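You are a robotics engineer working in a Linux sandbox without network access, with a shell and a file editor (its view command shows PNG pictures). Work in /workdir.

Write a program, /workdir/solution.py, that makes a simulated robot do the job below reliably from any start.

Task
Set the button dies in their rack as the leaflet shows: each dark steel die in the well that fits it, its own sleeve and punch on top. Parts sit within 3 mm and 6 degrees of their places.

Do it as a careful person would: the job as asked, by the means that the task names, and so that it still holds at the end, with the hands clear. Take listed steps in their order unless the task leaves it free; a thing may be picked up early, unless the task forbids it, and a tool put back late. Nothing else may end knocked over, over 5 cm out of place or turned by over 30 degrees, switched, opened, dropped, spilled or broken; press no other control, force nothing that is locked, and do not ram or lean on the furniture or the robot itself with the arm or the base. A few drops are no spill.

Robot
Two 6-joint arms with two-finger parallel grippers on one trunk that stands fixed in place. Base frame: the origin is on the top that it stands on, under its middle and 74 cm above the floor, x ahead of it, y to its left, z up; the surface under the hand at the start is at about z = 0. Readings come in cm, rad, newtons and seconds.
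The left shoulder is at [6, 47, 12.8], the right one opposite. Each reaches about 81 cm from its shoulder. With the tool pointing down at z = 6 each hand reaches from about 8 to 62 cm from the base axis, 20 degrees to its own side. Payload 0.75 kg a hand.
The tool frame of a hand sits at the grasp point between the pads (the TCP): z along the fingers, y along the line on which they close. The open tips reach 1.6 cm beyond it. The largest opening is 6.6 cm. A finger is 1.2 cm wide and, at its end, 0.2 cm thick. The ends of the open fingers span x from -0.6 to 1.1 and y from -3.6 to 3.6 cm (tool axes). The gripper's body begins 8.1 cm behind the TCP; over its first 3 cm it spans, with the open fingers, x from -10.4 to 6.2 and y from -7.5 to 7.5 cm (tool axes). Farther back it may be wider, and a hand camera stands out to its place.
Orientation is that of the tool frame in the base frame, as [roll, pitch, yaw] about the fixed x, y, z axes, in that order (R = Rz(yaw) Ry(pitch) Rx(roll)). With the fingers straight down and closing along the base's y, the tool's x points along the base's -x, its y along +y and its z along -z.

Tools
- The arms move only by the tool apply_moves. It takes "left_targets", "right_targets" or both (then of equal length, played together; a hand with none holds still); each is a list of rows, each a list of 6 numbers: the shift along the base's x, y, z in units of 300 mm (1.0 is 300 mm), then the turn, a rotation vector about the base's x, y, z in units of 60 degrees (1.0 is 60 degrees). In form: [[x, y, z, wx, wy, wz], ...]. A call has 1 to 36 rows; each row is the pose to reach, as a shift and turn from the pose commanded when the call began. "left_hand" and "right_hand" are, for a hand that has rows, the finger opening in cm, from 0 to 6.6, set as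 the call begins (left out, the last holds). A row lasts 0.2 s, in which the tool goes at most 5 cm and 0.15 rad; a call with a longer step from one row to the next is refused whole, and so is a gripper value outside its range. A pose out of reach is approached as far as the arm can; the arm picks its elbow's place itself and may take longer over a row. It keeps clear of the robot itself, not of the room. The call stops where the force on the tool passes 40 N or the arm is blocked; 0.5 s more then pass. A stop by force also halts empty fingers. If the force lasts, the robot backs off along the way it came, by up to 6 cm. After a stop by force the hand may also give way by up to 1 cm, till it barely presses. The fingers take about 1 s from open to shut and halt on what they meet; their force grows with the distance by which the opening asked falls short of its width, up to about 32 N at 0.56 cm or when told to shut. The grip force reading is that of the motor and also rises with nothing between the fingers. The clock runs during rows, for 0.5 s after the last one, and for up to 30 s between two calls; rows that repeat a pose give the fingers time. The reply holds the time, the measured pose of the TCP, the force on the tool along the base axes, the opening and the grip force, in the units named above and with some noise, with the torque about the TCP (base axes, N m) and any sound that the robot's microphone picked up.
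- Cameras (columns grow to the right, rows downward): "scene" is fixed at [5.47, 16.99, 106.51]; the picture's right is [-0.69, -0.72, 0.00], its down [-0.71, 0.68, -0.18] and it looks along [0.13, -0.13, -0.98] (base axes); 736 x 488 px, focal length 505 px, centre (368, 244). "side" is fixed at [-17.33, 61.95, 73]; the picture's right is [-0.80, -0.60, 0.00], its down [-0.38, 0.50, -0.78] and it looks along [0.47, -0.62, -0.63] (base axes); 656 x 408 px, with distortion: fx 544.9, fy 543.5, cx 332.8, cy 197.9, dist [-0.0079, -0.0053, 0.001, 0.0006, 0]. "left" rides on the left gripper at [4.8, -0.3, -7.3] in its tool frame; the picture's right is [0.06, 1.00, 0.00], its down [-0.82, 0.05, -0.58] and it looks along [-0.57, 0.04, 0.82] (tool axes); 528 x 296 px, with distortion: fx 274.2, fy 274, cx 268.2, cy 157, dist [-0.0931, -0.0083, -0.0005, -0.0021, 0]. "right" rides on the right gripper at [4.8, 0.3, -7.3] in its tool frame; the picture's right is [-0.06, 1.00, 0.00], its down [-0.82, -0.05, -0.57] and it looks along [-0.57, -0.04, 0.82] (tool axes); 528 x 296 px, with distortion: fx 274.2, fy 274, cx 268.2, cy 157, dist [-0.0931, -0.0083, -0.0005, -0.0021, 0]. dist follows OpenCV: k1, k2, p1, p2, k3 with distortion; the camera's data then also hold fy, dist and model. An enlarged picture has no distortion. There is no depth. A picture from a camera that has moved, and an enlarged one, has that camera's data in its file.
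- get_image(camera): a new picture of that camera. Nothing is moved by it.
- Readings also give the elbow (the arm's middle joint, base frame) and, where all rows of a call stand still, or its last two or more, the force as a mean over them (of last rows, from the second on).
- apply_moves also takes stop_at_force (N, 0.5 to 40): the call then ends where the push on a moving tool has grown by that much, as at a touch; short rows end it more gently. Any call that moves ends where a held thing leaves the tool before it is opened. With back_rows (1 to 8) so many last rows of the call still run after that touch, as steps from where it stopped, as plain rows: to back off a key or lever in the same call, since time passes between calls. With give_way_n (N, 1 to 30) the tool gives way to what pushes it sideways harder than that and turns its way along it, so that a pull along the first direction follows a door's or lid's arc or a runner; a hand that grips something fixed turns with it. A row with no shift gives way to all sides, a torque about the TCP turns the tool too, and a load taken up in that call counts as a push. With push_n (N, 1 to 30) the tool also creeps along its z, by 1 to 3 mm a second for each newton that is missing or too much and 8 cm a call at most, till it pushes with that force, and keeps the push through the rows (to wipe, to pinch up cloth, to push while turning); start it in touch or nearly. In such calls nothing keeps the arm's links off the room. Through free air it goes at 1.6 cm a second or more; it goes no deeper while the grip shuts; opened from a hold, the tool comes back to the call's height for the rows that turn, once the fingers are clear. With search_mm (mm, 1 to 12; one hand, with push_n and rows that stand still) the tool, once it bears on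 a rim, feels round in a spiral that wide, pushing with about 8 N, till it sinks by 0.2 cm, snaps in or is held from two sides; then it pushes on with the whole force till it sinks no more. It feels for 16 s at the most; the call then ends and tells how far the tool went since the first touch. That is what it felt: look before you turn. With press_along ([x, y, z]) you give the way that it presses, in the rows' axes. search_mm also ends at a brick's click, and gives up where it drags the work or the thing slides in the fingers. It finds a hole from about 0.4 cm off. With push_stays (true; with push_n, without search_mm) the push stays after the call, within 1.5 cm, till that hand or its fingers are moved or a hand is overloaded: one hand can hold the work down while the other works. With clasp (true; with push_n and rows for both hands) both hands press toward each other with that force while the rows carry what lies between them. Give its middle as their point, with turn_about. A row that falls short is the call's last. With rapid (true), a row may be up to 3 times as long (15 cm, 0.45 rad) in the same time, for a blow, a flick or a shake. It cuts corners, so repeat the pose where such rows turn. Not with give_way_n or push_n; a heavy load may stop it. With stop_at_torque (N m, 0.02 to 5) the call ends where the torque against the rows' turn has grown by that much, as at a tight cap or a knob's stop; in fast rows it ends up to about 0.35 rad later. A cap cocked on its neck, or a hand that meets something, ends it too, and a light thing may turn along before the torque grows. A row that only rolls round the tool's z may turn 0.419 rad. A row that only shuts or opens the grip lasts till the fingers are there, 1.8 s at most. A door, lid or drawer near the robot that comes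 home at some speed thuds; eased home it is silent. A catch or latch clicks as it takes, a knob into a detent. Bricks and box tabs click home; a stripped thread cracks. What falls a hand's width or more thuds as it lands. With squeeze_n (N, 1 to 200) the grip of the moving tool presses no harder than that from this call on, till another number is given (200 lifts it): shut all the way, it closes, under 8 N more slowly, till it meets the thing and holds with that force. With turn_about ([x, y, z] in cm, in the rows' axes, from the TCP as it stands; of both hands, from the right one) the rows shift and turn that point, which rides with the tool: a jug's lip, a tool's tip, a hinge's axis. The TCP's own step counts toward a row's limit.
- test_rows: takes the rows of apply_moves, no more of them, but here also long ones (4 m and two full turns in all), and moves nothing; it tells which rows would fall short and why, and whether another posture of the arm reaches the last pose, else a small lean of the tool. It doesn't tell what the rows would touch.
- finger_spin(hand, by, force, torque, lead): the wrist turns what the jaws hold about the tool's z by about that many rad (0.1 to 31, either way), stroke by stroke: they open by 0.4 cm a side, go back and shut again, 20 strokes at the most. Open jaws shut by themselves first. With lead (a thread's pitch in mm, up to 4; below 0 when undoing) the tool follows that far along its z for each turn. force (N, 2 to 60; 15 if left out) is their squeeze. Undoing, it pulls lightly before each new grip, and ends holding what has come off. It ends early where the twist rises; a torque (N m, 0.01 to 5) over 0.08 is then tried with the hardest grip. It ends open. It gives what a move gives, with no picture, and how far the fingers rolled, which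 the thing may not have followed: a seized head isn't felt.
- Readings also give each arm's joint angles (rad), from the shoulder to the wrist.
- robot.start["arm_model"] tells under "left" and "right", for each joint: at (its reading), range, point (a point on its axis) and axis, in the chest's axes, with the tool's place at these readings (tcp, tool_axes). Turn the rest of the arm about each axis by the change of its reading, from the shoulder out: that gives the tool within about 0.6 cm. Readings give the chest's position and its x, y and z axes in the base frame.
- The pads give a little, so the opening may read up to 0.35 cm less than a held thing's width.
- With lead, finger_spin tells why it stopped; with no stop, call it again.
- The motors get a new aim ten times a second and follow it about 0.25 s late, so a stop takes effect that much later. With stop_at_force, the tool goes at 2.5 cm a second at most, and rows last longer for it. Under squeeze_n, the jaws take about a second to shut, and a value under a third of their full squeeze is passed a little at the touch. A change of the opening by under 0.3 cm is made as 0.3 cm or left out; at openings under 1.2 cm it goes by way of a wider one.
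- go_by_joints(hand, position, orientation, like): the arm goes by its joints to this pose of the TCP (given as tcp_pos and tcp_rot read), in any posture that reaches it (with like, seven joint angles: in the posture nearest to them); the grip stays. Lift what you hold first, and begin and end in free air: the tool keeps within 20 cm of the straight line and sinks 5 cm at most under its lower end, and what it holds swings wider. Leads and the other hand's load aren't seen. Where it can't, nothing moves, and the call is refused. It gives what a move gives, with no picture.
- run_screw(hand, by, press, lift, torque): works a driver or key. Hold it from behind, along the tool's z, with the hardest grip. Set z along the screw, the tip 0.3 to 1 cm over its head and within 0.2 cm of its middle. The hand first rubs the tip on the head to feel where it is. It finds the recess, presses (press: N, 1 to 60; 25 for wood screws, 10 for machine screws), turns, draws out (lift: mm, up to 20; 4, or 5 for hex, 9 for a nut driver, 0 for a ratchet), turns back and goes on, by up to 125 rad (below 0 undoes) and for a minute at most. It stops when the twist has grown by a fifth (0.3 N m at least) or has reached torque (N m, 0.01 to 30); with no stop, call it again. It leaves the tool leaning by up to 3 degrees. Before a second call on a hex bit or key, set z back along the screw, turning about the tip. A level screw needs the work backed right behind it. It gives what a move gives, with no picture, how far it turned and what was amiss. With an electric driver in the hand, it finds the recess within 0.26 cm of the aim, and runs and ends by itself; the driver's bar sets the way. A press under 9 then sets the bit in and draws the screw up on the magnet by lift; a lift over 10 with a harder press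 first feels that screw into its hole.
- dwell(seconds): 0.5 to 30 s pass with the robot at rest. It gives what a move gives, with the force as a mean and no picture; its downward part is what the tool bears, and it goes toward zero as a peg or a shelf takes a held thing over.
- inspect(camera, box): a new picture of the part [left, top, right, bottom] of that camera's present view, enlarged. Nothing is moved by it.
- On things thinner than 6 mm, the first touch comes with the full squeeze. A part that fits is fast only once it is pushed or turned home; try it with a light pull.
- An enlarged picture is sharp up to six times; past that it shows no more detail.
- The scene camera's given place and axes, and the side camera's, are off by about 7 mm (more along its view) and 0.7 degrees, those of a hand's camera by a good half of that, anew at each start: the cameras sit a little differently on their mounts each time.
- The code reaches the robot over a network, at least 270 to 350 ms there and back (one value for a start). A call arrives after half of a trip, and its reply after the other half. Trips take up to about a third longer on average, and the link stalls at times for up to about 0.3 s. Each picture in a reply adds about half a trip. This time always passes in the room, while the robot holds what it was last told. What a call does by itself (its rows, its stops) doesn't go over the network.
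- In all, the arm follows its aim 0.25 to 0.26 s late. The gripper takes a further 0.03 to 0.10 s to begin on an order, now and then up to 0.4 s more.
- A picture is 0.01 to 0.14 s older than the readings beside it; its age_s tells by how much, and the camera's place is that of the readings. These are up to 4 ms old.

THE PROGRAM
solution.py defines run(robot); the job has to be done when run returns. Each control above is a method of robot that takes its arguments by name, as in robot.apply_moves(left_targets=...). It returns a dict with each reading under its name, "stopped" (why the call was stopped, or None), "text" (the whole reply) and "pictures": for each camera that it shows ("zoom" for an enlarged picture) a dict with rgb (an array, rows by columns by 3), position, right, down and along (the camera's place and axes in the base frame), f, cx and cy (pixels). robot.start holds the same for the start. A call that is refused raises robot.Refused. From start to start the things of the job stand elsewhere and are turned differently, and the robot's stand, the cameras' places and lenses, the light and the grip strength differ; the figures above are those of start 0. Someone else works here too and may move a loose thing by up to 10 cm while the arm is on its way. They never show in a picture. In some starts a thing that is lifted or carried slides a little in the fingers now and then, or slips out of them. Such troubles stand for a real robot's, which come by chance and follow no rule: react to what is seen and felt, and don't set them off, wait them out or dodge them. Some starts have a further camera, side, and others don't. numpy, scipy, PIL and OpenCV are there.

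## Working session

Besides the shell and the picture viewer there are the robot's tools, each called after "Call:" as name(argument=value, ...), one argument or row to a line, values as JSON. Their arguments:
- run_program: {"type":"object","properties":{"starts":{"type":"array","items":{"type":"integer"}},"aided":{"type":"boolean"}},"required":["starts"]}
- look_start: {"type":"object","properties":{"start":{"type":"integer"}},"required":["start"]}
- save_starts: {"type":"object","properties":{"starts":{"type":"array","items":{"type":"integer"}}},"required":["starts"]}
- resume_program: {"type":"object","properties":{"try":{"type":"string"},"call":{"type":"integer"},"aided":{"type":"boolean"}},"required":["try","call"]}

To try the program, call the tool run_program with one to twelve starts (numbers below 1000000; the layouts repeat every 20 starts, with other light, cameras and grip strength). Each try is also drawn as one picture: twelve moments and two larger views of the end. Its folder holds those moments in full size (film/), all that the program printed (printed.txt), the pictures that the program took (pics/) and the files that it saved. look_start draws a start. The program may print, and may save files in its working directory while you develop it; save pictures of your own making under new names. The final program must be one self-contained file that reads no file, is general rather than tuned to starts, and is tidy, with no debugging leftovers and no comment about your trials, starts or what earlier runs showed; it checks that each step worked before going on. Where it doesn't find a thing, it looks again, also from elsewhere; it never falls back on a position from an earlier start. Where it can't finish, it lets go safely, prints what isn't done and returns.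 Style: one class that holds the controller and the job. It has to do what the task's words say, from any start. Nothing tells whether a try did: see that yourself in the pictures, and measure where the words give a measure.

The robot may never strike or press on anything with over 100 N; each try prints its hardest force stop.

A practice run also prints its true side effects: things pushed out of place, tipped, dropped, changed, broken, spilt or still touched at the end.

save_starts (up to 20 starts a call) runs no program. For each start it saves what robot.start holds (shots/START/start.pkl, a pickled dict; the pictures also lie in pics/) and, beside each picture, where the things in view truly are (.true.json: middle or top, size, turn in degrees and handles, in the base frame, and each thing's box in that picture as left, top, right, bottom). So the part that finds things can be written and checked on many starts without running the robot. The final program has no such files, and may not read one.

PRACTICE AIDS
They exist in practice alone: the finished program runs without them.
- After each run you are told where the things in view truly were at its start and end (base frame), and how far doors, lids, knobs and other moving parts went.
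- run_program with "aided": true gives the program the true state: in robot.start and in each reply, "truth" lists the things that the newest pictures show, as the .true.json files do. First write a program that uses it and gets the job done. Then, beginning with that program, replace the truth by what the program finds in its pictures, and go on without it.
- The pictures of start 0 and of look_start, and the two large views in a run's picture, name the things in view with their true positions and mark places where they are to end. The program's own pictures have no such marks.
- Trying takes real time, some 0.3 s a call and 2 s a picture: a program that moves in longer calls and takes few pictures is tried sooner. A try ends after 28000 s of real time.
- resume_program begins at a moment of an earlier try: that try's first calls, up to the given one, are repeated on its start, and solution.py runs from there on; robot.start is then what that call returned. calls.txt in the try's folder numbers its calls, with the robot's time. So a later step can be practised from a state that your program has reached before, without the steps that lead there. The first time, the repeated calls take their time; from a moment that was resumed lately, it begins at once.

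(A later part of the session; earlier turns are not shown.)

```bash
cd /workdir && cat dev/d_survey.py dev/e_plan.py
```

```text
# The top view: a grid in the rack's axes.
CELL = 0.2
ANY_WAY = [rot_z(a) @ rot_y(tilt) for tilt, n in ((0, 1), (np.pi, 1), (0.5, 8), (1.45, 18)) for a in np.arange(n) * 2 * np.pi / n]
GRID = np.stack(np.meshgrid(np.arange(-35, 35, CELL), np.arange(-63, 63, CELL), indexing="ij"), -1)


def disc(across):
    return cv2.getStructuringElement(cv2.MORPH_ELLIPSE, (int(across / CELL) | 1,) * 2)


def cell_of(points):
    cells = np.clip(np.round((points[..., :2] - GRID[0, 0]) / CELL).astype(int), 0, np.array(GRID.shape[:2]) - 1)
    return cells[..., 0], cells[..., 1]


def top_view(view, rack, z):
    """The picture's log colours on the grid at a height, and where it has them."""
    view = shrunk(view, rack.t, 7)
    points = GRID @ rack.R[:, :2].T + rack.t + Z * (z - rack.t[2])
    uv = project(view, points).astype(np.float32)
    rgb = cv2.remap(view.rgb.astype(np.float32), uv, None, cv2.INTER_LINEAR, borderMode=cv2.BORDER_REPLICATE)
    return np.log(rgb + 8), in_sight(view, points) & rgb.any(-1)


def hue(logs):
    return np.stack([logs[..., 0] - logs[..., 1], logs[..., 1] - logs[..., 2]], -1)


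def largest(mask):
    n, labels, stats, _ = cv2.connectedComponentsWithStats(mask.astype(np.uint8))
    return labels == 1 + np.argmax(stats[1:, cv2.CC_STAT_AREA]) if n > 1 else mask


def opened(mask, across):
    return cv2.morphologyEx(mask.astype(np.uint8), cv2.MORPH_OPEN, disc(across)) > 0


def closed(mask, across):
    return cv2.morphologyEx(mask.astype(np.uint8), cv2.MORPH_CLOSE, disc(across)) > 0


def grown(mask, by):
    return cv2.dilate(mask.astype(np.uint8), disc(2 * by)) > 0


def find_rack(view, seated):
    """Searches the table for the rack, turned any way."""
    middle, edges, guesses = np.array([32, 0, RACK_TOP]), rack_edges(seated), []
    small = shrunk(view, middle, 3.5)
    for yaw in np.arange(48) * np.pi / 24:
        points, tangents = edges(small, rot_z(yaw), middle)
        shifts, scores = best_shifts(small, points[::3], tangents[::3], 24, 1.0, 2)
        guesses += [(score, yaw, on_plane(view, project(view, middle + shift), RACK_TOP)) for shift, score in zip(shifts, scores)]
    fits = [locate(cut(view, t, 20), edges, rot_z(yaw), t, [1, 1, 1, 0.012, 0.012, 0.08], 1.5, 2, 4.5)
            for _, yaw, t in sorted(guesses, key=lambda g: -g[0])[:10]]
    return max(fits, key=lambda fit: fit.score)


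def foot_line(paper):
    """The ends of the straight edge that the paper turns to the rack, in the rack's axes."""
    angles, reach = np.arange(0, 2 * np.pi, 0.01), np.arange(6, 50, CELL / 2)
    rays = np.stack([np.cos(angles), np.sin(angles)], 1)[:, None] * reach[:, None]
    hit = paper[cell_of(rays)]
    points = rays[np.arange(len(rays)), hit.argmax(1)][hit.any(1)]
    if len(points) < 40:
        return None
    near = max((np.abs((points - a) @ unit(b - a)[::-1].dot([[1, 0], [0, -1]])) < 0.25 for a, b in zip(points, np.roll(points, 30, 0))), key=sum)
    middle = points[near].mean(0)
    along = np.linalg.svd(points[near] - middle, full_matrices=False)[2][0]
    return middle + np.outer(np.percentile((points[near] - middle) @ along, [0, 100]), along)


def map_table(view, rack):
    """Tells the mat, the leaflet and the other large things from the table by their colours."""
    on_rack = (np.abs(GRID) < [4.8, 15]).all(-1)
    colours = hue(top_view(view, rack, MAT_TOP)[0])
    mat_colour = np.median(colours[grown(on_rack, 5) & ~grown(on_rack, 2)], 0)
    mat = largest(opened(np.linalg.norm(colours - mat_colour, axis=2) < 0.25, 1.0))
    box = cv2.boxPoints(cv2.minAreaRect(np.argwhere(opened(closed(mat, 3), 4))[:, ::-1].astype(np.float32)))
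    mat = cv2.fillConvexPoly(np.zeros(mat.shape, np.uint8), np.round(box).astype(np.int32), 1) > 0
    logs, shown = top_view(view, rack, 0)
    table = np.median(logs[grown(mat, 8) & ~grown(mat, 2) & shown], 0)
    tint, light = hue(logs) - hue(table), (logs - table).mean(2)
    paper = (tint[..., 1] < -0.1) & (np.abs(tint[..., 0] + 0.08) < 0.15) & (light > -0.8) & ~mat & shown
    paper = largest(opened(closed(paper, 0.6), 1.2))
    foot, leaflet = foot_line(paper), None
    if foot is not None:
        along = unit(foot[1] - foot[0])
        back = unit(foot[0] - along * (foot[0] @ along))
        paper = closed(paper, 8) & ((GRID - foot[0]) @ back > 0.3)
        leaflet = Record(t=rack.t + rack.R @ np.r_[foot.mean(0), -RACK_TOP], back=rack.R[:, :2] @ back,
                         along=rack.R[:, :2] @ along, half=np.linalg.norm(foot[1] - foot[0]) / 2)
    clutter = opened(closed((np.linalg.norm(tint, axis=2) > 0.22) & ~grown(mat, 1.0) & shown, 1.0), 6) & ~grown(paper, 1)
    return Record(R=rack.R, t=rack.t, logs=logs, mat=mat, leaflet=leaflet, clutter=clutter, colour=table, mat_hue=mat_colour,
                  open=shown & ~paper & ~clutter & (GRID @ rack.R[0, :2] + rack.t[0] > 8))


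def table_cell(table, points):
    return cell_of((np.asarray(points) - table.t) @ table.R)


def matched(view, table):
    """Another camera's view in the colours of the one that mapped the table."""
    logs, shown = top_view(view, table, 0)
    shared = shown & table.open
    gain = np.exp(np.median((table.logs - logs)[shared], 0)) if shared.sum() > 200 else 1
    return changed(view, rgb=np.clip((view.rgb + 8.0) * gain - 8, 1, 255).astype(np.uint8))


def floor_under(table, rack, point):
    if (np.abs((point - rack.t) @ rack.R)[:2] < [4, 14.2]).all():
        return RACK_TOP
    return MAT_TOP * any(table.mat[table_cell(table, point + 0.5 * circle(0, 1, 8)[0])])


def brass_share(view, table, part, R, t):
    """How much of a part's place in the picture has the colour of brass."""
    points = part_outline(part, (view.eye - t) @ R)[0] @ R.T * 0.9 + t
    u, v = np.round(project(view, points[in_sight(view, points)])).astype(int).T
    return np.mean(hue(np.log(view.rgb[v, u] + 8.0))[:, 1] - hue(table.colour)[1] > 0.45) if len(u) else 0.0


def fit_part(near, rough, table, rack, part, place, poses, others):
    """The best of these poses for a part near a place; rough is a smaller copy of the view."""
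    edges, guesses, floor = part_edges(part, others), [], floor_under(table, rack, place)
    for R in (R for R in poses if part.kind != "sleeve" or R[2, 2] > -0.5):
        t = on_plane(near, project(near, place), floor + drop_to_rest(part, R))
        points, tangents = edges(rough, R, t)
        if len(points) >= 8:
            guesses += [(score + stands(R), R, t + shift) for shift, score in zip(*best_shifts(rough, points, tangents, 2.4, 0.8, 2))]
    fits = [Record(score=0.0, evidence=0.0)]
    for _, R, t in sorted(guesses, key=lambda g: -g[0])[:14]:
        t = on_plane(near, project(near, t), floor_under(table, rack, t) + drop_to_rest(part, R))
        fit = locate(near, edges, R, t, [2, 2, 0.5] + [0.01 if stands(R) else 0.3] * 3, 0, 1, 3)
        brass = brass_share(near, table, part, fit.R, fit.t)
        if brass > 0.15 if part.kind == "sleeve" else brass < 0.25:
            fit.score, length = support(near, edges, fit)
            fit.evidence = (fit.score - 0.25) * length * (1 + stands(R) * (0.1 + 0.3 * R[2, 2]))
            fits.append(fit)
    return max(fits, key=lambda fit: fit.evidence)


def outline_on_grid(view, table, points, z):
    """The cells at a height that these points' hull covers in the view."""
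    cells = np.stack(table_cell(table, on_plane(view, project(view, points), z))[::-1], 1)
    return cv2.fillConvexPoly(np.zeros(GRID.shape[:2], np.uint8), cv2.convexHull(cells.astype(np.int32)), 1) > 0


def find_spots(view, table, rack, known, over_rack):
    """Places where something small and not yet known stands out from what lies beside it, the plainest first."""
    logs, shown = top_view(view, table, 2.5)
    features = np.dstack([2 * hue(logs), 0.6 * logs.mean(2)])
    beside = median_filter(features[:, ::3], (1, 25, 1), mode="nearest").repeat(3, 1)[:, :GRID.shape[1]]
    bodies = [np.vstack([circle(foot + Z * z, r)[0] for z in (0, high)]) for foot, r, high in ROBOT]
    bodies += [np.vstack([circle(Z * z, RADIUS[p.size] + 0.5)[0] for z in (-1.7, 1.7)]) @ p.R.T + p.t for p in known]
    bodies += [1.05 * RACK_EDGES[0] @ rack.R.T + rack.t] * (not over_rack)
    usable = shown & table.open & ~np.any([outline_on_grid(view, table, points, 2.5) for points in bodies], 0)
    odd = np.min([np.linalg.norm(features - beside, axis=2), 2 * np.linalg.norm(hue(logs) - table.mat_hue, axis=2) - 0.2,
                  3 * np.linalg.norm(hue(logs) - hue(table.colour), axis=2) + np.maximum((logs - table.colour).mean(2), 0)], 0)
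    odd = (np.clip(odd, 0, 0.6) * usable).astype(np.float32)
    odd = cv2.GaussianBlur(cv2.morphologyEx(cv2.blur(odd, (3, 3)), cv2.MORPH_OPEN, disc(1.2)), (0, 0), 0.9 / CELL)
    peaks = np.argwhere((odd == cv2.dilate(odd, disc(4.4))) & (odd > 0.06))
    return [table.t + table.R @ np.r_[GRID[i, j], 2.5 - RACK_TOP] for i, j in sorted(peaks, key=lambda p: -odd[p[0], p[1]])]


def identify(view, table, rack, parts, decoys, over_rack):
    """Gives a pose to those parts without one that the view shows; decoys are places known to hold none."""
    for kinds, poses, least in ((KINDS[:2], ANY_WAY[:1], 0.6), (KINDS, ANY_WAY, 0.48), (KINDS, ANY_WAY, 0.36)):
        known = [part for part in parts if part.t is not None]
        wanted = [part for part in parts if part.t is None and part.kind in kinds]
        spots = find_spots(view, table, rack, known, over_rack) if wanted else []
        spots = [spot for spot in spots if all(np.linalg.norm((spot - place)[:2]) > 2 for place in decoys)]
        spots = spots[:len(parts) - len(known) + 3 + 5 * over_rack]
        if not spots:
            continue
        views = [shrunk(cut(view, spot, 5.5), spot, 18) for spot in spots]
        views = [(near, shrunk(near, spot, 9), spot) for near, spot in zip(views, spots)]
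        fits = [[fit_part(near, rough, table, rack, part, spot, poses, known) for near, rough, spot in views] for part in wanted]
        gain = np.array([[fit.evidence * (fit.score > least) for fit in row] for row in fits])
        for i, j in sorted(zip(*linear_sum_assignment(gain, maximize=True)), key=lambda pair: -gain[pair]):
            fit = fits[i][j]
            if gain[i, j] > 0.8 * gain[:, j].max() > 0 and all(np.linalg.norm(fit.t - part.t) > 2.2 for part in known):
                wanted[i].R, wanted[i].t, wanted[i].sure = levelled(fit.R), fit.t, tilt_of(fit.R) < 0.1
                known.append(wanted[i])


# Planning. The room is a map of heights, widened by each of these margins in turn.
MARGINS = (0.1, 0.3, 0.6, 1.0, 1.6)
CRAMP = (np.inf, 8, 3, 1, 0.3, 0)
JOINT_LIMITS = np.array([[-2.6, -1.7, ELBOW_SET + 0.3, -2.4, 0.25, -2.85], [2.6, 1.15, 2.95, 2.4, 2.1, 2.85]])
# How far over its foot the pads take a part, and how far their ends reach beyond that.
WAIST, GRIP_DEPTH = {"die": 1.6, "sleeve": 1.2, "punch": 2.05}, 0.5
# How far the tool can tilt either way with its fingers at the table.
LEAN = (-0.87, 0.7)
HOVER = 4.0


def grip_width(part):
    return 2 * RADIUS[part.size] - 0.4 * (part.kind == "punch")


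def safe_tilt(part):
    """Let go with no more tilt than this, a part falls back on its foot."""
    return 0.5 * np.arctan2(RADIUS[part.size] - RIMS[part.kind][0][0], 1.65 if part.kind == "punch" else 1.4)


def lattice(*axes):
    return np.stack(np.meshgrid(*axes), -1).reshape(-1, len(axes))


def gripper_hull(width):
    """Points on a gripper, in its tool axes."""
    u, v, rise = lattice([0, 0.33, 0.67, 1], [0, 1], np.r_[0:3:0.4, 3:8:0.8]).T
    finger = np.stack([-0.13 - 0.34 * rise + u * (1.01 + 0.54 * rise), width / 2 + v * (0.15 + 0.44 * rise), TIP - rise], 1)
    body = lattice(np.linspace(-10.4, 6.2, 9), np.linspace(-7.5, 7.5, 8), [-8.1, -11.1])
    camera = lattice([3, 4.8, 6.5], [-2, 0, 2], [-6.1])
    wrist = [circle(-Z * z, 6, 12)[0] for z in (15, 20, 24)]
    return np.vstack([finger, finger * [1, -1, 1], body, camera, camera * [1.2, 1, 1.3]] + wrist)


def part_hull(part, pose):
    rims = [circle(Z * (z - HEIGHT[part.kind] / 2), RADIUS[part.size] - inset, 16)[0] for inset, z in RIMS[part.kind]]
    return np.vstack(rims) @ pose.R.T + pose.t


def height_map(table, rack, parts):
    heights = np.maximum(MAT_TOP * table.mat, 11 * table.clutter).astype(np.float32)
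    if table.leaflet:
        apart = GRID @ table.R[:, :2].T + table.t - table.leaflet.t
        slope = np.clip(apart @ table.leaflet.back / np.tan(0.49), 0, 28)
        heights = np.maximum(heights, slope * (np.abs(apart @ table.leaflet.along) < table.leaflet.half + 0.5), dtype=np.float32)
    bodies = [circle(foot + Z * high, r)[0] for foot, r, high in ROBOT] + [RACK_EDGES[0] @ rack.R.T + rack.t]
    for points in bodies + [part_hull(part, part) for part in parts]:
        outline = cv2.convexHull(np.stack(table_cell(table, points)[::-1], 1).astype(np.int32))
        heights = np.maximum(heights, cv2.fillConvexPoly(np.zeros_like(heights), outline, float(points[:, 2].max())))
    widened = np.stack([cv2.dilate(heights, disc(2 * m)) + 0.1 + m / 4 for m in MARGINS], -1)
    return Record(table=table, heights=heights, widened=widened)


def cramp(room, points):
    """The cost of being this close to things: infinite if the points touch them."""
    return CRAMP[(room.widened[table_cell(room.table, points)] < points[:, 2:]).all(0).sum()]


def rests(room, part, pose):
    """Whether a part in this pose neither floats nor is sunk in the table."""
    points = part_hull(part, pose)
    cells = table_cell(room.table, points)
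    floor = cv2.erode(np.minimum(room.heights, MAT_TOP), disc(2))
    return (points[:, 2] - room.widened[cells][:, 3]).min() < 0.3 and (points[:, 2] - floor[cells]).min() > -0.65


def joints(arm, p, R):
    """The joint readings at which the arm's tool truly has this pose."""
    return inverse(arm.hand, p - np.r_[arm.error[6:], 0], R) - arm.error[:6]


def tool_at(arm, q):
    p, R = forward(arm.hand, q + arm.error[:6])
    return p + np.r_[arm.error[6:], 0], R


def strain(arm, R, *places):
    """The cost of poses for being near the ends of the joints' ranges: infinite beyond them."""
    q = np.array([joints(arm, p, R) for p in places])
    spare = np.minimum(q - JOINT_LIMITS[0], JOINT_LIMITS[1] - q).min(0)
    return np.inf if spare.min() < 0 else np.sum(np.maximum(1 - spare / 0.3, 0) ** 2) + 0.1 * np.abs(q[0, [3, 5]]).sum()


def slant_of(grip):
    """The tilt of the tool at which a part that lies so in its axes stands upright."""
    return np.arctan2(grip.R[0, 2], -grip.R[2, 2])


def foot_of(part, pose):
    return pose.t - pose.R[:, 2] * HEIGHT[part.kind] / 2


def seat_pose(arm, rack, part, grip, gap):
    """The tool's pose that holds a part upright with its foot so far over the rim of its seat."""
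    R = rack.R @ down(-SIDE[arm.hand] * np.pi / 2 * np.sign(rack.R[0, 0]), slant_of(grip))
    return seat_of(rack, part, RIM[part.kind] + gap) - R @ foot_of(part, grip), R


def can_seat(arm, rack, part, grip):
    p, R = seat_pose(arm, rack, part, grip, 2.5)
    return abs(slant_of(grip)) < 0.25 and strain(arm, R, p) < 0.8


def plan_grasp(arms, room, rack, part):
    """The best way to take a part across its diameter, or None."""
    best, upright = Record(cost=np.inf), tilt_of(part.R) < 0.1
    widths = [min(grip_width(part) + 2 * gap, OPEN) for gap in (0.8, 0.45)]
    sweeps = [np.vstack([gripper_hull(width) - Z * back for back in (0, HOVER / 2, HOVER)]) for width in widths]
    for slant in np.radians([0, -10, 10, -20, 20, -30, 30] if upright else np.r_[-175:181:5]):
        grip = Record(R=down(0, slant - np.pi * (part.kind == "sleeve" and abs(slant) > np.pi / 2)).T)
        grip.t = X * PAD_X + Z * (TIP - GRIP_DEPTH) + grip.R[:, 2] * (HEIGHT[part.kind] / 2 - WAIST[part.kind])
        left_over = abs(slant_of(grip) - np.clip(slant_of(grip), *LEAN))
        price = (6 if upright else 2) * abs(slant_of(grip)) + 6 * left_over + 6 * (left_over > 0.8 * safe_tilt(part))
        prices = [price + 6 * (not can_seat(arm, rack, part, grip)) + 0.3 * arm.parked for arm in arms]
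        for spin in np.arctan2(part.R[2, 1], part.R[2, 0]) + np.arange(24) * np.pi / 12:
            R = part.R @ down(spin, slant)
            p = part.t - R @ grip.t
            for arm, cost in zip(arms, np.add(prices, 4 * R[2, 1] ** 2)):
                if R[2, 2] < -0.55 and abs(R[2, 1]) < 0.6 and cost < best.cost:
                    cost += strain(arm, R, p, p - HOVER * R[:, 2] + Z)
                    for width, sweep, extra in zip(widths, sweeps, (0, 1.5)):
                        if cost + extra < best.cost and (total := cost + extra + cramp(room, sweep @ R.T + p)) < best.cost:
                            best = Record(cost=total, arm=arm, p=p, R=R, width=width, grip=grip)
    return best if best.cost < np.inf else None


def free_spots(room):
    """Level places on the table or the mat, and the cost of what stands near each."""
    heights, pick = room.heights, np.s_[::8, ::8]
    free = (cv2.erode(heights, disc(5.6)) >= cv2.dilate(heights, disc(7)) - 0.01) & room.table.open & (heights < MAT_TOP + 0.1)
    near = sum((cv2.dilate(heights, disc(across)) > heights + 0.1)[pick][free[pick]] for across in (8.4, 10))
    return np.c_[GRID[pick][free[pick]], heights[pick][free[pick]] - RACK_TOP] @ room.table.R.T + room.table.t, 0.4 * near


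def plan_set_down(arm, arms, room, rack):
    """Where and how to put the held part down so that it is best taken up again, or None."""
    part, slant, ways = arm.part, slant_of(arm.grip), []
    for tilt in np.r_[np.clip(slant, *LEAN), -0.95:0.8:0.085]:
        rest = np.round((slant - tilt) / (np.pi / 2)) * np.pi / 2
        off = abs(slant - tilt - rest)
        if off < (0.12 if rest else safe_tilt(part)):
            ways.append((5 * abs(rest) + 5 * off, tilt, rest))
    spots, costs = free_spots(room)
    costs += 0.08 * np.linalg.norm(spots - seat_of(rack, part), axis=1) + 0.5 * (spots[:, 2] < 0.5)
    costs += [strain(arm, down(), spot + 8 * Z) for spot in spots]
    hull, options = gripper_hull(min(grip_width(part) + 1.6, OPEN)), []
    for k in np.argsort(costs)[:60]:
        for (price, tilt, rest), yaw in product(sorted(ways)[:8], np.arange(12) * np.pi / 6):
            R = down(yaw, tilt)
            p = spots[k] + Z * drop_to_rest(part, R @ arm.grip.R) - R @ arm.grip.t
            cost = price + costs[k] + strain(arm, R, p, p - HOVER * R[:, 2], p + 5 * Z)
            if cost < np.inf:
                resting = levelled(down(yaw, slant - rest) @ arm.grip.R)
                after = Record(kind=part.kind, size=part.size, R=resting, t=spots[k] + Z * drop_to_rest(part, resting))
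                options.append(Record(cost=cost + cramp(room, hull @ R.T + p), p=p, R=R, after=after, key=(k, rest, yaw * bool(rest))))
    best, tried = Record(cost=np.inf), set()
    for option in sorted(options, key=lambda option: option.cost):
        if option.key not in tried and len(tried) < 30 and option.cost + 0.8 < best.cost:
            tried.add(option.key)
            grasp = plan_grasp(arms, room, rack, option.after)
            option.cost += grasp.cost if grasp else np.inf
            best = min(best, option, key=lambda option: option.cost)
    return best if best.cost < np.inf else None


def plan_look(arms, room, point, distance):
    """A pose from which a hand's camera sees a point from about so far away, or None."""
    best, hull = Record(cost=np.inf), gripper_hull(OPEN)
    for arm, tilt, yaw, back in product(arms, (0, 0.3, -0.3, 0.55), np.arange(12) * np.pi / 6, (1, 1.3)):
        R = down(yaw, tilt)
        p = point - R @ (arm.eye + unit(Z - 0.45 * X) * distance * back)
        cost = strain(arm, R, p) + abs(tilt - 0.3) + back + 0.5 * arm.parked
        if cost < best.cost and (cost := cost + 2 * cramp(room, hull @ R.T + p)) < best.cost:
            best = Record(cost=cost, arm=arm, p=p, R=R)
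    return best if best.cost < np.inf else None


def straight(start, goal, step):
    """Poses on the line from one pose to another, at most step apart."""
    (p0, R0), (p1, R1) = start, goal
    spin = turn_of(R1 @ R0.T)
    n = int(max(np.linalg.norm(p1 - p0) / step, np.linalg.norm(spin) / 0.115)) + 1
    return [(p0 + (p1 - p0) * k / n, turn(spin * k / n) @ R0) for k in range(1, n + 1)]


def plan_leg(arm, room, hull, start, goal):
    """Poses that lead from one pose up, across and down to another, as low as the room allows."""
    best = Record(cost=np.inf, poses=[])
    lowest = [(hull @ R[2]).min() + p[2] for p, R in (start, goal)]
    q0, q1 = joints(arm, *start), joints(arm, *goal)
    shares = np.linspace(0, 1, int(max(np.linalg.norm(goal[0] - start[0]) / 2.4, np.abs(q1 - q0).max() / 0.08)) + 3)
    shares = shares ** 2 * (3 - 2 * shares)
    turns = [tool_at(arm, q0 + s * (q1 - q0))[1] for s in shares]
    for floor, bulge, arch in product((5.4, 7.5, 10, 13, 18), (0, -6, 6, 12), (0, 3, 7)):
        cost = 0.1 * (floor + abs(bulge) / 2 + arch)
        if cost < best.cost:
            a, b = (pose[0] + Z * max(floor - low, 0) for pose, low in zip((start, goal), lowest))
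            poses = [(a + s * (b - a) + np.sin(np.pi * s) * (bulge * X + arch * Z), R) for s, R in zip(shares, turns)]
            points = np.vstack([hull @ R.T + p for p, R in poses])
            cost += 2 * cramp(room, points) + (points[:, 2].min() < 5)
        if cost < best.cost:
            q = np.array([joints(arm, p, R) for p, R in poses])
            if ((q > JOINT_LIMITS[0] - 0.15) & (q < JOINT_LIMITS[1] + 0.1)).all() and np.abs(np.diff(q, axis=0)).max() < 0.5:
                best = Record(cost=cost, poses=straight(start, poses[0], 2) + poses[1:] + straight(poses[-1], goal, 2))
    return best


def plan_path(arm, room, hull, start, goal):
    """The poses on the way from one pose to another, by a pose in free air if need be, or None."""
    ways = [[plan_leg(arm, room, hull, start, goal)]]
    for share in (0, 0.5, 1) if ways[0][0].cost > 5 else ():
        heading = (1 - share) * joints(arm, *start)[0] + share * joints(arm, *goal)[0]
        via = tool_at(arm, np.array([heading, -0.2, 1.9, 0, np.pi - 1.7, 0]))
        ways.append([plan_leg(arm, room, hull, start, via), plan_leg(arm, room, hull, via, goal)])
    legs = min(ways, key=lambda legs: sum(leg.cost for leg in legs))
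    return [pose for leg in legs for pose in leg.poses] if all(leg.poses for leg in legs) else None
```

```bash
cd /workdir && cat dev/f_job.py dev/g_run.py dev/y_debug.py
```

```text
# Backing every joint off by this much and coming in again leaves its friction always the same way.
RUN_UP = np.array([13, 36, 28, -20, -22, 20]) / 1000
# The gap under a part as it is aimed, and how far it then goes in while held.
GAP, PLUNGE = 0.45, {"die": 0.9, "sleeve": 0.9, "punch": 1.2}
# The least share of its outline by which a part counts as seen.
SEEN = {"die": 0.5, "sleeve": 0.5, "punch": 0.38}
TRIES = 14


def name_of(part):
    return f"{SIZES[part.size]} {part.kind}"


class DieSetter:
    """Drives the two arms and does the job. A step that goes wrong raises RuntimeError and is taken up anew."""

    def __init__(self, robot):
        self.robot, self.reading = robot, robot.start
        self.arms = [self.new_arm(hand) for hand in SIDE]
        self.parts = [Record(kind=kind, size=size, R=None, t=None, sure=False, seated=False, tries=0, misses=0)
                      for kind in KINDS for size in range(len(SIZES))]
        self.rack = self.table = self.scene_drop = None
        self.decoys = []

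    def new_arm(self, hand):
        """error: offsets of the six joints and of the base in x and y; sag: how far the joints rest from their commands."""
        arm = Record(hand=hand, error=np.zeros(8), doubt=np.diag(np.r_[np.radians([0.9, 0.5, 0.6, 2, 2, 2]), 1.5, 1.5] ** 2),
                     sag=np.zeros(6), lens=make_view(self.robot.start["pictures"][hand]), part=None, grip=None, parked=False, ready=False)
        p, R = arm.command = self.read(arm)
        arm.eye, arm.axes = (arm.lens.eye - p) @ R, arm.lens.axes @ R
        return arm

    # Moving.

    def read(self, arm):
        return (np.array(self.reading[arm.hand + "_tcp_pos"], float),
                Rotation.from_euler("xyz", self.reading[arm.hand + "_tcp_rot"]).as_matrix())

    def angles(self, arm):
        return inverse(arm.hand, *self.read(arm))

    def tool(self, arm):
        return tool_at(arm, self.angles(arm))

    def width(self, arm):
        return self.reading[arm.hand + "_width"]

    def send(self, arm, commands, width=None):
        """Plays joint commands as rows, and checks that the arm got through and still holds its part."""
        poses = [arm.command]
        for q in commands:
            poses += straight(poses[-1], forward(arm.hand, q), 4.8)
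        poses = poses[1:]
        while poses:
            p0, R0 = arm.command
            rows = [np.r_[(p - p0) / 30, turn_of(R @ R0.T) / (np.pi / 3)].tolist() for p, R in poses[:36]]
            rows = list(takewhile(lambda row: np.linalg.norm(row[3:]) < 2.1, rows))
            options = {} if width is None else {arm.hand + "_hand": float(width)}
            self.reading = self.robot.apply_moves(**{arm.hand + "_targets": rows}, **options)
            arm.command, arm.parked, poses = poses[len(rows) - 1], False, poses[len(rows):]
            trouble = self.reading["stopped"] or (np.linalg.norm(self.read(arm)[0] - arm.command[0]) > 4 and "the arm fell short")
            if trouble:
                arm.command = self.read(arm)
            if arm.part and (trouble or self.width(arm) < grip_width(arm.part) - 0.6):
                self.check_hold(arm)
            if trouble:
                raise RuntimeError(trouble)

    def check_hold(self, arm):
        self.reading = self.robot.dwell(seconds=1.5)
        if self.width(arm) < grip_width(arm.part) - 0.6:
            arm.part.t, arm.part, self.decoys = None, None, []
            raise RuntimeError("it slipped out of the fingers")

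    def follow(self, arm, poses, width=None):
        """Takes the tool through poses, leading each joint by its friction, and learns the sag from where it ends."""
        last = self.angles(arm)
        lead = np.clip((inverse(arm.hand, *arm.command) + arm.sag - last) / LAG, -1, 1)
        commands, run = [], np.zeros(6)
        for pose in poses:
            q = joints(arm, *pose)
            run = np.where(run * (q - last) > 0, run, 0) + q - last
            lead, last = np.clip(lead + (q - last) / 0.0013, -1, 1), q
            commands.append(q - arm.sag + LAG * lead)
        self.send(arm, commands, width)
        off = self.angles(arm) - commands[-1]
        arm.sag = np.where(np.abs(run) > 0.004, arm.sag + 0.7 * (off + LAG * lead - arm.sag), np.clip(arm.sag, off - LAG, off + LAG))

    def go(self, arm, p, R, step=1.2, within=np.inf):
        for _ in range(3):
            self.follow(arm, straight(self.tool(arm), (p, R), step))
            if np.abs(self.tool(arm)[0] - p).max() < within:
                break

    def travel(self, arm, p, R, width=None):
        """Takes the tool to a pose, clear of everything in the room."""
        hull = gripper_hull(max(self.width(arm), width or 0))
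        if arm.part:
            hull = np.vstack([hull, part_hull(arm.part, arm.grip)])
        poses = plan_path(arm, self.room(arm.part), hull, self.tool(arm), (p, R))
        if poses is None:
            raise RuntimeError("there is no clear way for the hand")
        self.follow(arm, poses, width)

    def draw_back(self, arm, by=HOVER):
        p, R = self.tool(arm)
        self.go(arm, p - by * R[:, 2], R)

    def set_fingers(self, arm, width):
        self.send(arm, [inverse(arm.hand, *arm.command)] * 2, width)

    def park(self, arm):
        if not arm.parked:
            pose = np.array([22, 61 * SIDE[arm.hand], 27]), down(0.7 * SIDE[arm.hand])
            if self.table:
                self.travel(arm, *pose)
            else:
                self.go(arm, *pose, step=3)
            arm.parked = True

    def use(self, arm):
        """Clears the other arm away, and has this one measured."""
        self.park(self.arms[arm is self.arms[0]])
        if not arm.ready:
            self.measure_arm(arm)
        return arm

    # Seeing.

    def seated(self):
        return [part for part in self.parts if part.seated]

    def standing(self, but=None):
        """The parts whose places are known."""
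        return [part for part in self.parts if part.t is not None and part is not but]

    def room(self, but=None):
        return height_map(self.table, self.rack, self.standing(but))

    def beside(self, part, place):
        """What may hide a part at a place."""
        return [other for other in self.standing(part) if np.linalg.norm(other.t - place) < 7] + [self.rack]

    def look(self, arm, point, size):
        """The hand camera's view of what lies within size of a point."""
        p, R = self.tool(arm)
        lens = changed(arm.lens, eye=p + R @ arm.eye, axes=arm.axes @ R.T)
        whole = np.array(lens.rgb.shape[1::-1])
        half = whole * min(size * lens.f / np.linalg.norm(point - lens.eye) / whole[1], 0.5)
        middle = np.clip(project(lens, point), half, whole - half)
        reply = self.robot.inspect(camera=arm.hand, box=np.r_[middle - half, middle + half].round().astype(int).tolist())
        self.reading = {**self.reading, **reply}
        p, R = self.tool(arm)
        view = changed(make_view(reply["pictures"]["zoom"]), eye=p + R @ arm.eye, axes=arm.axes @ R.T)
        view.mask = finger_mask(view, p, R, self.width(arm))
        return view

    def measure_arm(self, arm):
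        """Finds the camera's place from the fingers in its picture, and the joints' offsets from the rack."""
        side, views = SIDE[arm.hand], []
        self.travel(arm, self.rack.t + [0, 9 * side, 10], down())
        for width in (2.0, OPEN):
            self.set_fingers(arm, width)
            p, R = self.tool(arm)
            view = self.look(arm, p + R[:, 2], 2.9)
            views.append(changed(view, eye=arm.eye, axes=arm.axes, mask=None, width=self.width(arm)))
        fit = fit_fingers(views)
        if fit.score < 0.55:
            raise RuntimeError("the fingers don't show plainly")
        arm.eye, arm.axes = (arm.eye - fit.t) @ fit.R, arm.axes @ fit.R
        for yaw in (0, -side * np.pi / 2):
            self.go(arm, self.rack.t + [0, 10 * side, 9], down(yaw), step=2)
            self.correct(arm, self.sight_rack(arm, self.look(arm, self.rack.t + Y * 8 * side, 9), 4))
        arm.ready = True

    def sight_rack(self, arm, view, reach):
        """The rack's pose as this view has it."""
        edges = rack_edges(self.seated(), [arm.part] if arm.part else [])
        fit = locate(view, edges, self.rack.R, self.rack.t, [1, 1, 1, 0.05, 0.05, 0.05], reach, 1 + int(reach), 8 if reach > 1 else 4.5)
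        if fit.score < 0.45:
            self.rack.sure = False
            raise RuntimeError("the rack isn't where it was")
        return fit

    def correct(self, arm, fit):
        """Corrects the arm's offsets by where its camera saw the rack (a Kalman step)."""
        p, R = self.tool(arm)
        back = self.rack.R @ fit.R.T
        off = np.r_[back @ (p - fit.t) + self.rack.t - p, turn_of(back)]
        H = np.c_[jacobian(arm.hand, self.angles(arm)), np.eye(6, 2)]
        arm.doubt = arm.doubt + np.diag(np.radians([0.05, 0.05, 0.05, 0.15, 0.15, 0.15, 0, 0]) ** 2)
        gain = arm.doubt @ H.T @ np.linalg.inv(H @ arm.doubt @ H.T + np.diag(np.repeat([0.07, 0.012], 3) ** 2))
        arm.error, arm.doubt = arm.error + gain @ off, arm.doubt - gain @ H @ arm.doubt

    def sight_held(self, arm, view, others=()):
        """Finds how the part lies in the fingers now."""
        part, (p, R) = arm.part, self.tool(arm)
        edges, axes = part_edges(part, others), np.kron(np.eye(2), R)

        def attempt(swing, spread, reach):
            info = axes @ np.diag(np.array([0.3, 0.08, 0.3, 0.012, spread, 0.012]) ** -2.0) @ axes.T
            return locate(view, edges, R @ rot_y(swing) @ arm.grip.R, p + R @ arm.grip.t, info, reach, 2, 4.5)
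        fit = attempt(0, 0.03, 0.4)
        if fit.score < SEEN[part.kind] + 0.12 or np.linalg.norm(fit.t - p - R @ arm.grip.t) > 0.2:
            slid = max((attempt(swing, 0.15, 1.2) for swing in (-0.5, -0.25, 0, 0.25, 0.5)), key=lambda fit: fit.score)
            fit = slid if slid.score > fit.score + 0.04 else fit
        if fit.score > 0.6 * SEEN[part.kind]:
            arm.grip = Record(R=R.T @ fit.R, t=(fit.t - p) @ R)
        part.R, part.t = R @ arm.grip.R, p + R @ arm.grip.t
        return fit

    def scene_view(self):
        """The scene camera's view of the table, enlarged piece by piece, and the rack in it."""
        for arm in self.arms:
            self.park(arm)
        plain = make_view(self.robot.get_image(camera="scene")["pictures"]["scene"])
        rack = self.rack or find_rack(plain, [])
        pieces = int(np.ceil(15 * np.linalg.norm(rack.t - plain.eye) / plain.f))
        size = np.array(plain.rgb.shape[1::-1]) // pieces
        tiles = project(plain, GRID[20:-20:5, 30:-30:5].reshape(-1, 2) @ rack.R[:, :2].T + rack.t) // size
        tiles = np.unique(tiles[((tiles >= 0) & (tiles < pieces)).all(1)].astype(int), axis=0)
        view = stitched([self.robot.inspect(camera="scene", box=np.r_[tile * size, (tile + 1) * size].tolist())["pictures"]["zoom"] for tile in tiles])
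        view.eye = view.eye - Z * (self.scene_drop or 0)
        spread = [1, 1, 2 if self.scene_drop is None else 0.05, 0.012, 0.012, 0.03]
        fit = locate(cut(view, rack.t, 20), rack_edges(self.seated()), rack.R, rack.t, spread, 0, 1, 3)
        if fit.score < 0.4:
            rack = find_rack(view, self.seated())
            fit = locate(cut(view, rack.t, 20), rack_edges(self.seated()), rack.R, on_plane(view, project(view, rack.t), RACK_TOP), spread, 0, 1, 3)
        if fit.score < 0.3:
            raise RuntimeError("the rack isn't to be seen")
        if self.scene_drop is None:
            self.scene_drop = fit.t[2] - RACK_TOP
            view.eye = view.eye - Z * self.scene_drop
        return view, Record(kind="rack", R=rot_z(np.arctan2(fit.R[1, 0], fit.R[0, 0])), t=np.r_[fit.t[:2], RACK_TOP], sure=True)

    def survey(self):
        """Maps the table, checks the places known for parts, and looks for the other parts."""
        view, self.rack = self.scene_view()
        self.table = map_table(view, self.rack)
        for part in self.seated():
            part.t = seat_of(self.rack, part)
        for part in self.standing():
            if not any(other.seated and other.size == part.size and other.t[2] > part.t[2] for other in self.parts):
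                near, edges = shrunk(cut(view, part.t, 5.5), part.t, 18), part_edges(part, self.beside(part, part.t))
                fit = locate(near, edges, part.R, part.t, [0.3, 0.3, 0.1, 0.01, 0.01, 0.01], 0.4 if part.seated else 1, 2, 3)
                if support(near, edges, fit)[0] < SEEN[part.kind]:
                    part.t, part.seated = None, False
        for over_rack in (False, True):
            identify(view, self.table, self.rack, self.parts, self.decoys, over_rack)

    def search(self, part):
        """Looks for a part with the scene camera, and then from above the table with the hands' cameras."""
        self.survey()
        for x, y in product((-10, 10), (0, -20, 20, -40, 40)):
            point = np.r_[self.rack.t[:2] + [x, y], 0]
            if part.t is None and (pose := plan_look(self.arms, self.room(), point, 27)):
                self.travel(self.use(pose.arm), pose.p, pose.R, OPEN)
                view = matched(self.look(pose.arm, point, 30), self.table)
                identify(view, self.table, self.rack, self.parts, self.decoys, True)
        if part.t is None:
            part.tries += 4
            self.decoys = []
            raise RuntimeError("it isn't to be seen")

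    def examine(self, part):
        """Looks closely at a part's place to learn how it lies there."""
        place, room = part.t, self.room(part)
        pose = plan_look(self.arms, self.room(), place, 15)
        if pose is None:
            raise RuntimeError("no hand can get a look at it")
        self.travel(self.use(pose.arm), pose.p, pose.R, OPEN)
        view = matched(self.look(pose.arm, place, 7), self.table)
        near = shrunk(cut(view, place, 6), place, 24)
        fit = fit_part(near, shrunk(near, place, 9), self.table, self.rack, part, place, ANY_WAY, self.beside(part, place))
        if fit.score > SEEN[part.kind] and rests(room, part, fit):
            return self.note(part, fit)
        for other in self.parts:
            if not other.seated and other.kind == part.kind:
                other.t = None
        self.decoys.append(place)
        raise RuntimeError("it isn't where it was")

    def note(self, part, fit):
        """Takes a part's pose from a close look."""
        seat = seat_of(self.rack, part)
        due = all(other.seated for other in self.parts if other.size == part.size and SEAT[other.kind] < SEAT[part.kind])
        part.seated = due and np.abs(fit.t - seat).max() < 0.3 and tilt_of(fit.R) < 0.1
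        part.R, part.t, part.sure = (np.eye(3), seat, True) if part.seated else (levelled(fit.R), fit.t, True)
        return fit

    # Handling.

    def take(self, part):
        """Picks a part up, unless a look from close by shows that the grasp has to be planned anew."""
        room = self.room(part)
        grasp = plan_grasp(self.arms, room, self.rack, part)
        if grasp is None:
            return self.make_room(part)
        arm, R = self.use(grasp.arm), grasp.R
        self.travel(arm, grasp.p - HOVER * R[:, 2], R, grasp.width)
        spread = [1, 1, 0.6] + [0.012 if stands(part.R) else 0.15] * 3
        fit = locate(self.look(arm, part.t, 4), part_edges(part, self.beside(part, part.t)), part.R, part.t, spread, 2, 3, 4.5)
        if fit.score < SEEN[part.kind] or not rests(room, part, fit):
            part.sure = False
            return
        if np.linalg.norm((fit.t - part.t)[:2]) > 1.2 or abs(fit.R[:, 2] @ R[:, 1]) > 0.2:
            return self.note(part, fit)
        axis = fit.R[:, 2] @ R
        axis *= np.sign(axis @ grasp.grip.R[:, 2])
        p = fit.t - R @ grasp.grip.t
        self.go(arm, p - 2.8 * R[:, 2], R, within=0.3)
        self.go(arm, p, R, step=0.8, within=0.2)
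        self.set_fingers(arm, 0)
        if not -0.35 < self.width(arm) - grip_width(part) < 0.2:
            self.set_fingers(arm, grasp.width)
            self.draw_back(arm)
            part.sure = False
            raise RuntimeError("the fingers didn't close on it")
        p = self.tool(arm)[0]
        arm.part, arm.grip = part, Record(R=down(0, np.arctan2(axis[0], -axis[2])).T, t=(fit.t - p) @ R * [1, 0, 1])
        self.go(arm, p + Z * 1.5 - (HOVER - 1.5) * R[:, 2], R)

    def make_room(self, part):
        """Moves the nearest loose part away from one that can't be reached."""
        loose = [other for other in self.standing(part) if not other.seated and np.linalg.norm(other.t - part.t) < 7]
        loose = [other for other in loose if plan_grasp(self.arms, self.room(other), self.rack, other)]
        if not loose:
            part.sure, part.tries = False, part.tries + 2
            raise RuntimeError("no hand can get at it")
        self.take(min(loose, key=lambda other: np.linalg.norm(other.t - part.t)))

    def let_go(self, arm, pose, spare):
        part, arm.part = arm.part, None
        part.R, part.t, part.sure = pose.R, pose.t, False
        self.set_fingers(arm, min(grip_width(part) + 2 * spare, OPEN))
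        self.draw_back(arm)

    def put_down(self, arm):
        """Stands the held part, or lays it, where it can be taken up better."""
        part, plan = arm.part, None
        for _ in range(3):
            p, R = self.tool(arm)
            slant = slant_of(arm.grip)
            self.sight_held(arm, self.look(arm, p + R @ arm.grip.t, 3.4))
            if plan and abs(slant_of(arm.grip) - slant) < 0.08:
                break
            plan = plan_set_down(arm, self.arms, self.room(part), self.rack)
            if plan is None:
                raise RuntimeError("there is no place to put it")
            self.travel(arm, plan.p + 2.5 * Z, plan.R)
        height = plan.after.t[2] - drop_to_rest(part, plan.after.R) + drop_to_rest(part, plan.R @ arm.grip.R)
        p = np.r_[plan.after.t[:2], height] - plan.R @ arm.grip.t
        self.go(arm, p + 0.8 * Z, plan.R, within=0.2)
        self.go(arm, p, plan.R, step=0.3)
        self.let_go(arm, plan.after, 0.8)
        part.sure, part.misses = True, 0

    def run_up(self, arm, p, R, trust):
        """Brings the tool finely to a pose; trust is how much of its miss goes into the sag. Tells the miss."""
        q = joints(arm, p, R)
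        self.send(arm, [q - arm.sag + LAG * np.sign(RUN_UP) - share * RUN_UP for share in (1, 1, 1, 0.66, 0.33, 0)])
        arm.sag = arm.sag + trust * (self.angles(arm) - q)
        return self.tool(arm)[0] - p

    def sight_seat(self, arm, reach=0.5, others=()):
        """The rack as the hand's camera has it, and the held part's foot from the rim of its seat."""
        part = arm.part
        view = self.look(arm, seat_of(self.rack, part, RIM[part.kind] + 0.8), 4.6 + reach)
        self.sight_held(arm, view, others)
        rack = self.sight_rack(arm, view, reach)
        return rack, foot_of(part, part) - seat_of(rack, part, RIM[part.kind])

    def aim(self, arm, rack):
        """Brings the held part's foot close over its seat and into line with it."""
        part, runs = arm.part, 0
        for looks in range(5):
            if not can_seat(arm, self.rack, part, arm.grip):
                break
            shift = seat_of(rack, part, RIM[part.kind]) - seat_of(self.rack, part, RIM[part.kind])
            for _ in range(5):
                runs += 1
                p, R = seat_pose(arm, self.rack, part, arm.grip, GAP + 0.4 * (runs == 1))
                miss = self.run_up(arm, p + shift, R, max(1 / runs, 0.4))
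                if runs > 1 and np.linalg.norm(miss[:2]) < 0.06 and abs(miss[2]) < 0.25:
                    break
            rack, off = self.sight_seat(arm)
            if np.linalg.norm(off[:2]) < 0.07 + 0.02 * looks and tilt_of(rack.R.T @ part.R) < 0.05:
                return off[2]
        raise RuntimeError("it doesn't come into line with its seat")

    def sink(self, arm, by):
        """Lowers the tool straight, keeping the lead that its joints have."""
        p, R = self.tool(arm)
        lead = inverse(arm.hand, *arm.command) - joints(arm, p, R)
        self.send(arm, [joints(arm, *pose) + lead for pose in straight((p, R), (p - by * Z, R), 0.35)])

    def seat(self, arm):
        """Puts the held part into its seat, and lets go only once it is seen to be in."""
        part = arm.part
        part.misses += 1
        self.travel(arm, *seat_pose(arm, self.rack, part, arm.grip, 2))
        rack, _ = self.sight_seat(arm, 1.5)
        self.correct(arm, rack)
        self.sink(arm, self.aim(arm, self.rack) + PLUNGE[part.kind])
        rack, off = self.sight_seat(arm, 0.5, self.beside(part, seat_of(self.rack, part)))
        if off[2] > -0.5 or tilt_of(rack.R.T @ part.R) > 0.07:
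            raise RuntimeError("it caught on the rim")
        self.let_go(arm, Record(R=np.eye(3), t=seat_of(self.rack, part)), 0.6)
        self.check_seat(arm, part)

    def check_seat(self, arm, part):
        seat = seat_of(self.rack, part)
        view = self.look(arm, seat, 5.5)
        rack = self.sight_rack(arm, view, 0.5)
        back = self.rack.R @ rack.R.T
        view = changed(view, eye=back @ (view.eye - rack.t) + self.rack.t, axes=view.axes @ back.T)
        edges = part_edges(part, self.beside(part, seat))
        fits = [locate(view, edges, np.eye(3), seat + Z * up, [0.2, 0.2, 0.4] + [lean] * 3, reach, 2, 4.5)
                for up, lean, reach in ((0, 0.015, 0), (0.7, 0.15, 1.0))]
        fit = fits[bool(fits[1].score > fits[0].score + 0.05)]
        if fit.score > SEEN[part.kind]:
            self.note(part, fit)
        if not part.seated:
            part.sure = False
            raise RuntimeError("it isn't down in its seat")

    # The job.

    def next_part(self):
        """The dies come first, then the sleeves, then the punches; of one kind, those nearest to the arm at work."""
        given_up = {part.size for part in self.parts if part.tries >= TRIES and not part.seated}
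        todo = [part for part in self.parts if not part.seated and part.size not in given_up]
        side = sum(SIDE[arm.hand] for arm in self.arms if not arm.parked)
        return min(todo, default=None, key=lambda part: (
            KINDS.index(part.kind), part.t is not None, -part.tries, 0 if part.t is None else -side * part.t[1]))

    def step(self, part):
        """Does the next thing that this part needs."""
        arm = next((arm for arm in self.arms if arm.part), None)
        if arm is None:
            if self.rack is None or not self.rack.sure:
                self.survey()
            elif part.t is None:
                self.search(part)
            elif not part.sure:
                self.examine(part)
            else:
                self.take(part)
        elif arm.part is part and self.rack.sure and part.misses < 3 and can_seat(arm, self.rack, part, arm.grip):
            self.seat(arm)
        else:
            self.put_down(arm)

    def attempt(self, action, *arguments):
        """Runs a step; if it goes wrong, says so and lifts the hand at work clear."""
        try:
            return action(*arguments)
        except (RuntimeError, self.robot.Refused) as trouble:
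            print(f"{self.reading['time_s']:.0f} s: {trouble}")
        for arm in self.arms:
            p, R = self.tool(arm)
            if self.table and cramp(self.room(arm.part), (gripper_hull(self.width(arm)) + 2 * Z) @ R.T + p):
                with suppress(RuntimeError, self.robot.Refused):
                    self.draw_back(arm, 2.5)

    def work(self):
        for _ in range(3):
            while part := self.next_part():
                part.tries += 1
                self.attempt(self.step, part)
            for arm in self.arms:
                if arm.part:
                    self.attempt(self.put_down, arm)
            self.attempt(self.survey)
            if self.next_part() is None:
                break
        left = [name_of(part) for part in self.parts if not part.seated]
        print("Not in the rack: " + ", ".join(left) if left else "All dies, sleeves and punches are in the rack.")


def run(robot):
    DieSetter(robot).work()


import pickle, time, traceback, copy
np.set_printoptions(precision=2, suppress=True, linewidth=220)
def tname(p): return SIZES[p.size]+{'die':' button die','sleeve':' die sleeve','punch':' die punch'}[p.kind]
class Spy:
    def __init__(s, robot): s.r=robot; s.start=robot.start; s.Refused=robot.Refused; s.truth={}; s.n=0; s.note(robot.start)
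    def note(s, r):
        for t in r.get('truth') or []: s.truth[t['name']]=t
    def __getattr__(s, k):
        def f(**a):
            s.n+=1; r=getattr(s.r,k)(**a); s.note(r); s.last=r; return r
        return f
class Debug(DieSetter):
    def __init__(s, robot):
        s.log=[]; s.out=open('trace.txt','w'); s.t0=time.time(); super().__init__(Spy(robot))
    def say(s,*a): print(f"{s.robot.n:4d} {s.reading['time_s']:6.1f}",*a,file=s.out,flush=True)
    def T(s,p):
        t=s.robot.truth.get(tname(p)); return f"true{np.array(t['centre'])}/{t['tilt']}" if t else ''
    def look(s, arm, point, size):
        v=super().look(arm,point,size); import sys
        s.log.append(dict(tag=sys._getframe(1).f_code.co_name,n=s.robot.n,hand=arm.hand,jpg=cv2.imencode('.png',v.rgb)[1],eye=v.eye,axes=v.axes,f=v.f,centre=v.centre,floor=v.floor,tool=s.tool(arm),width=s.width(arm),
            rack=copy.deepcopy(s.rack),parts=copy.deepcopy(s.parts),held=arm.part and s.parts.index(arm.part) if False else next((i for i,p in enumerate(s.parts) if p is arm.part),None),grip=copy.deepcopy(arm.grip),point=point,truth=dict(s.robot.truth)))
        return v
    def step(s, part):
        s.say('STEP',name_of(part),part.tries,part.t,None if part.t is None else round(np.degrees(tilt_of(part.R))),s.T(part),'real %.0f'%(time.time()-s.t0)); s.cur=part
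        try: super().step(part)
        except Exception as e: s.say('  !!',repr(e),s.T(part)); raise
    def travel(s,arm,p,R,width=None):
        super().travel(arm,p,R,width); s.say('  travel',arm.hand[0],p,'err',s.tool(arm)[0]-p,'tilt %.0f'%np.degrees(np.arccos(-R[2,2].clip(-1,1))))
    def set_fingers(s,arm,w):
        super().set_fingers(arm,w); s.say('  fingers %.1f'%w,s.width(arm),s.reading[arm.hand+'_grip_force'],s.tool(arm)[0])
    def correct(s,arm,fit):
        super().correct(arm,fit); s.say('  correct',arm.hand[0],'s%.2f'%fit.score,fit.t-s.rack.t,np.degrees(turn_of(fit.R@s.rack.R.T)),np.degrees(arm.error[:6]),arm.error[6:])
    def sight_held(s,arm,view,others=()):
        f=super().sight_held(arm,view,others); s.log[-1]['heldfit']=f; s.hs='held s%.2f %s sl%.1f'%(f.score,arm.grip.t,np.degrees(slant_of(arm.grip)))
        if s.log[-1]['tag']!='sight_seat': s.say('  ',s.hs,s.T(arm.part))
        return f
    def sight_rack(s,arm,view,reach):
        f=super().sight_rack(arm,view,reach); s.log[-1]['rackfit']=f; return f
    def sight_seat(s,arm,reach=0.5,others=()):
        rack,off=super().sight_seat(arm,reach,others); s.log[-1]['off']=off; s.log[-1]['inside']=bool(others)
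        s.say('  off',off,'tilt %.1f'%np.degrees(tilt_of(rack.R.T@arm.part.R)),'rack s%.2f'%rack.score,s.hs,s.T(arm.part)); return rack,off
    def run_up(s,arm,p,R,trust):
        m=super().run_up(arm,p,R,trust); s.say('    run',m); return m
    def sink(s,arm,by):
        p=s.tool(arm)[0]; super().sink(arm,by); s.say('  sink %.2f'%by,s.tool(arm)[0]-p+Z*by,s.reading[arm.hand+'_force'])
    def note(s,part,fit):
        super().note(part,fit); s.say('  note',name_of(part),'s%.2f'%fit.score,fit.t,'%.0f'%np.degrees(tilt_of(fit.R)),fit.t-seat_of(s.rack,part) if part.seated else '','SEATED' if part.seated else '',s.T(part))
    def survey(s):
        super().survey(); s.say('  survey',s.rack.t,'missing',[name_of(p) for p in s.parts if p.t is None],'seated',len(s.seated()))
_locate=locate
def run(robot):
    s=Debug(robot)
    try: s.work()
    finally:
        pickle.dump(s.log,open('log.pkl','wb')); print('calls',s.robot.n,'looks',len(s.log),'real %.0f cpu %.0f'%(time.time()-s.t0,time.process_time()))
```

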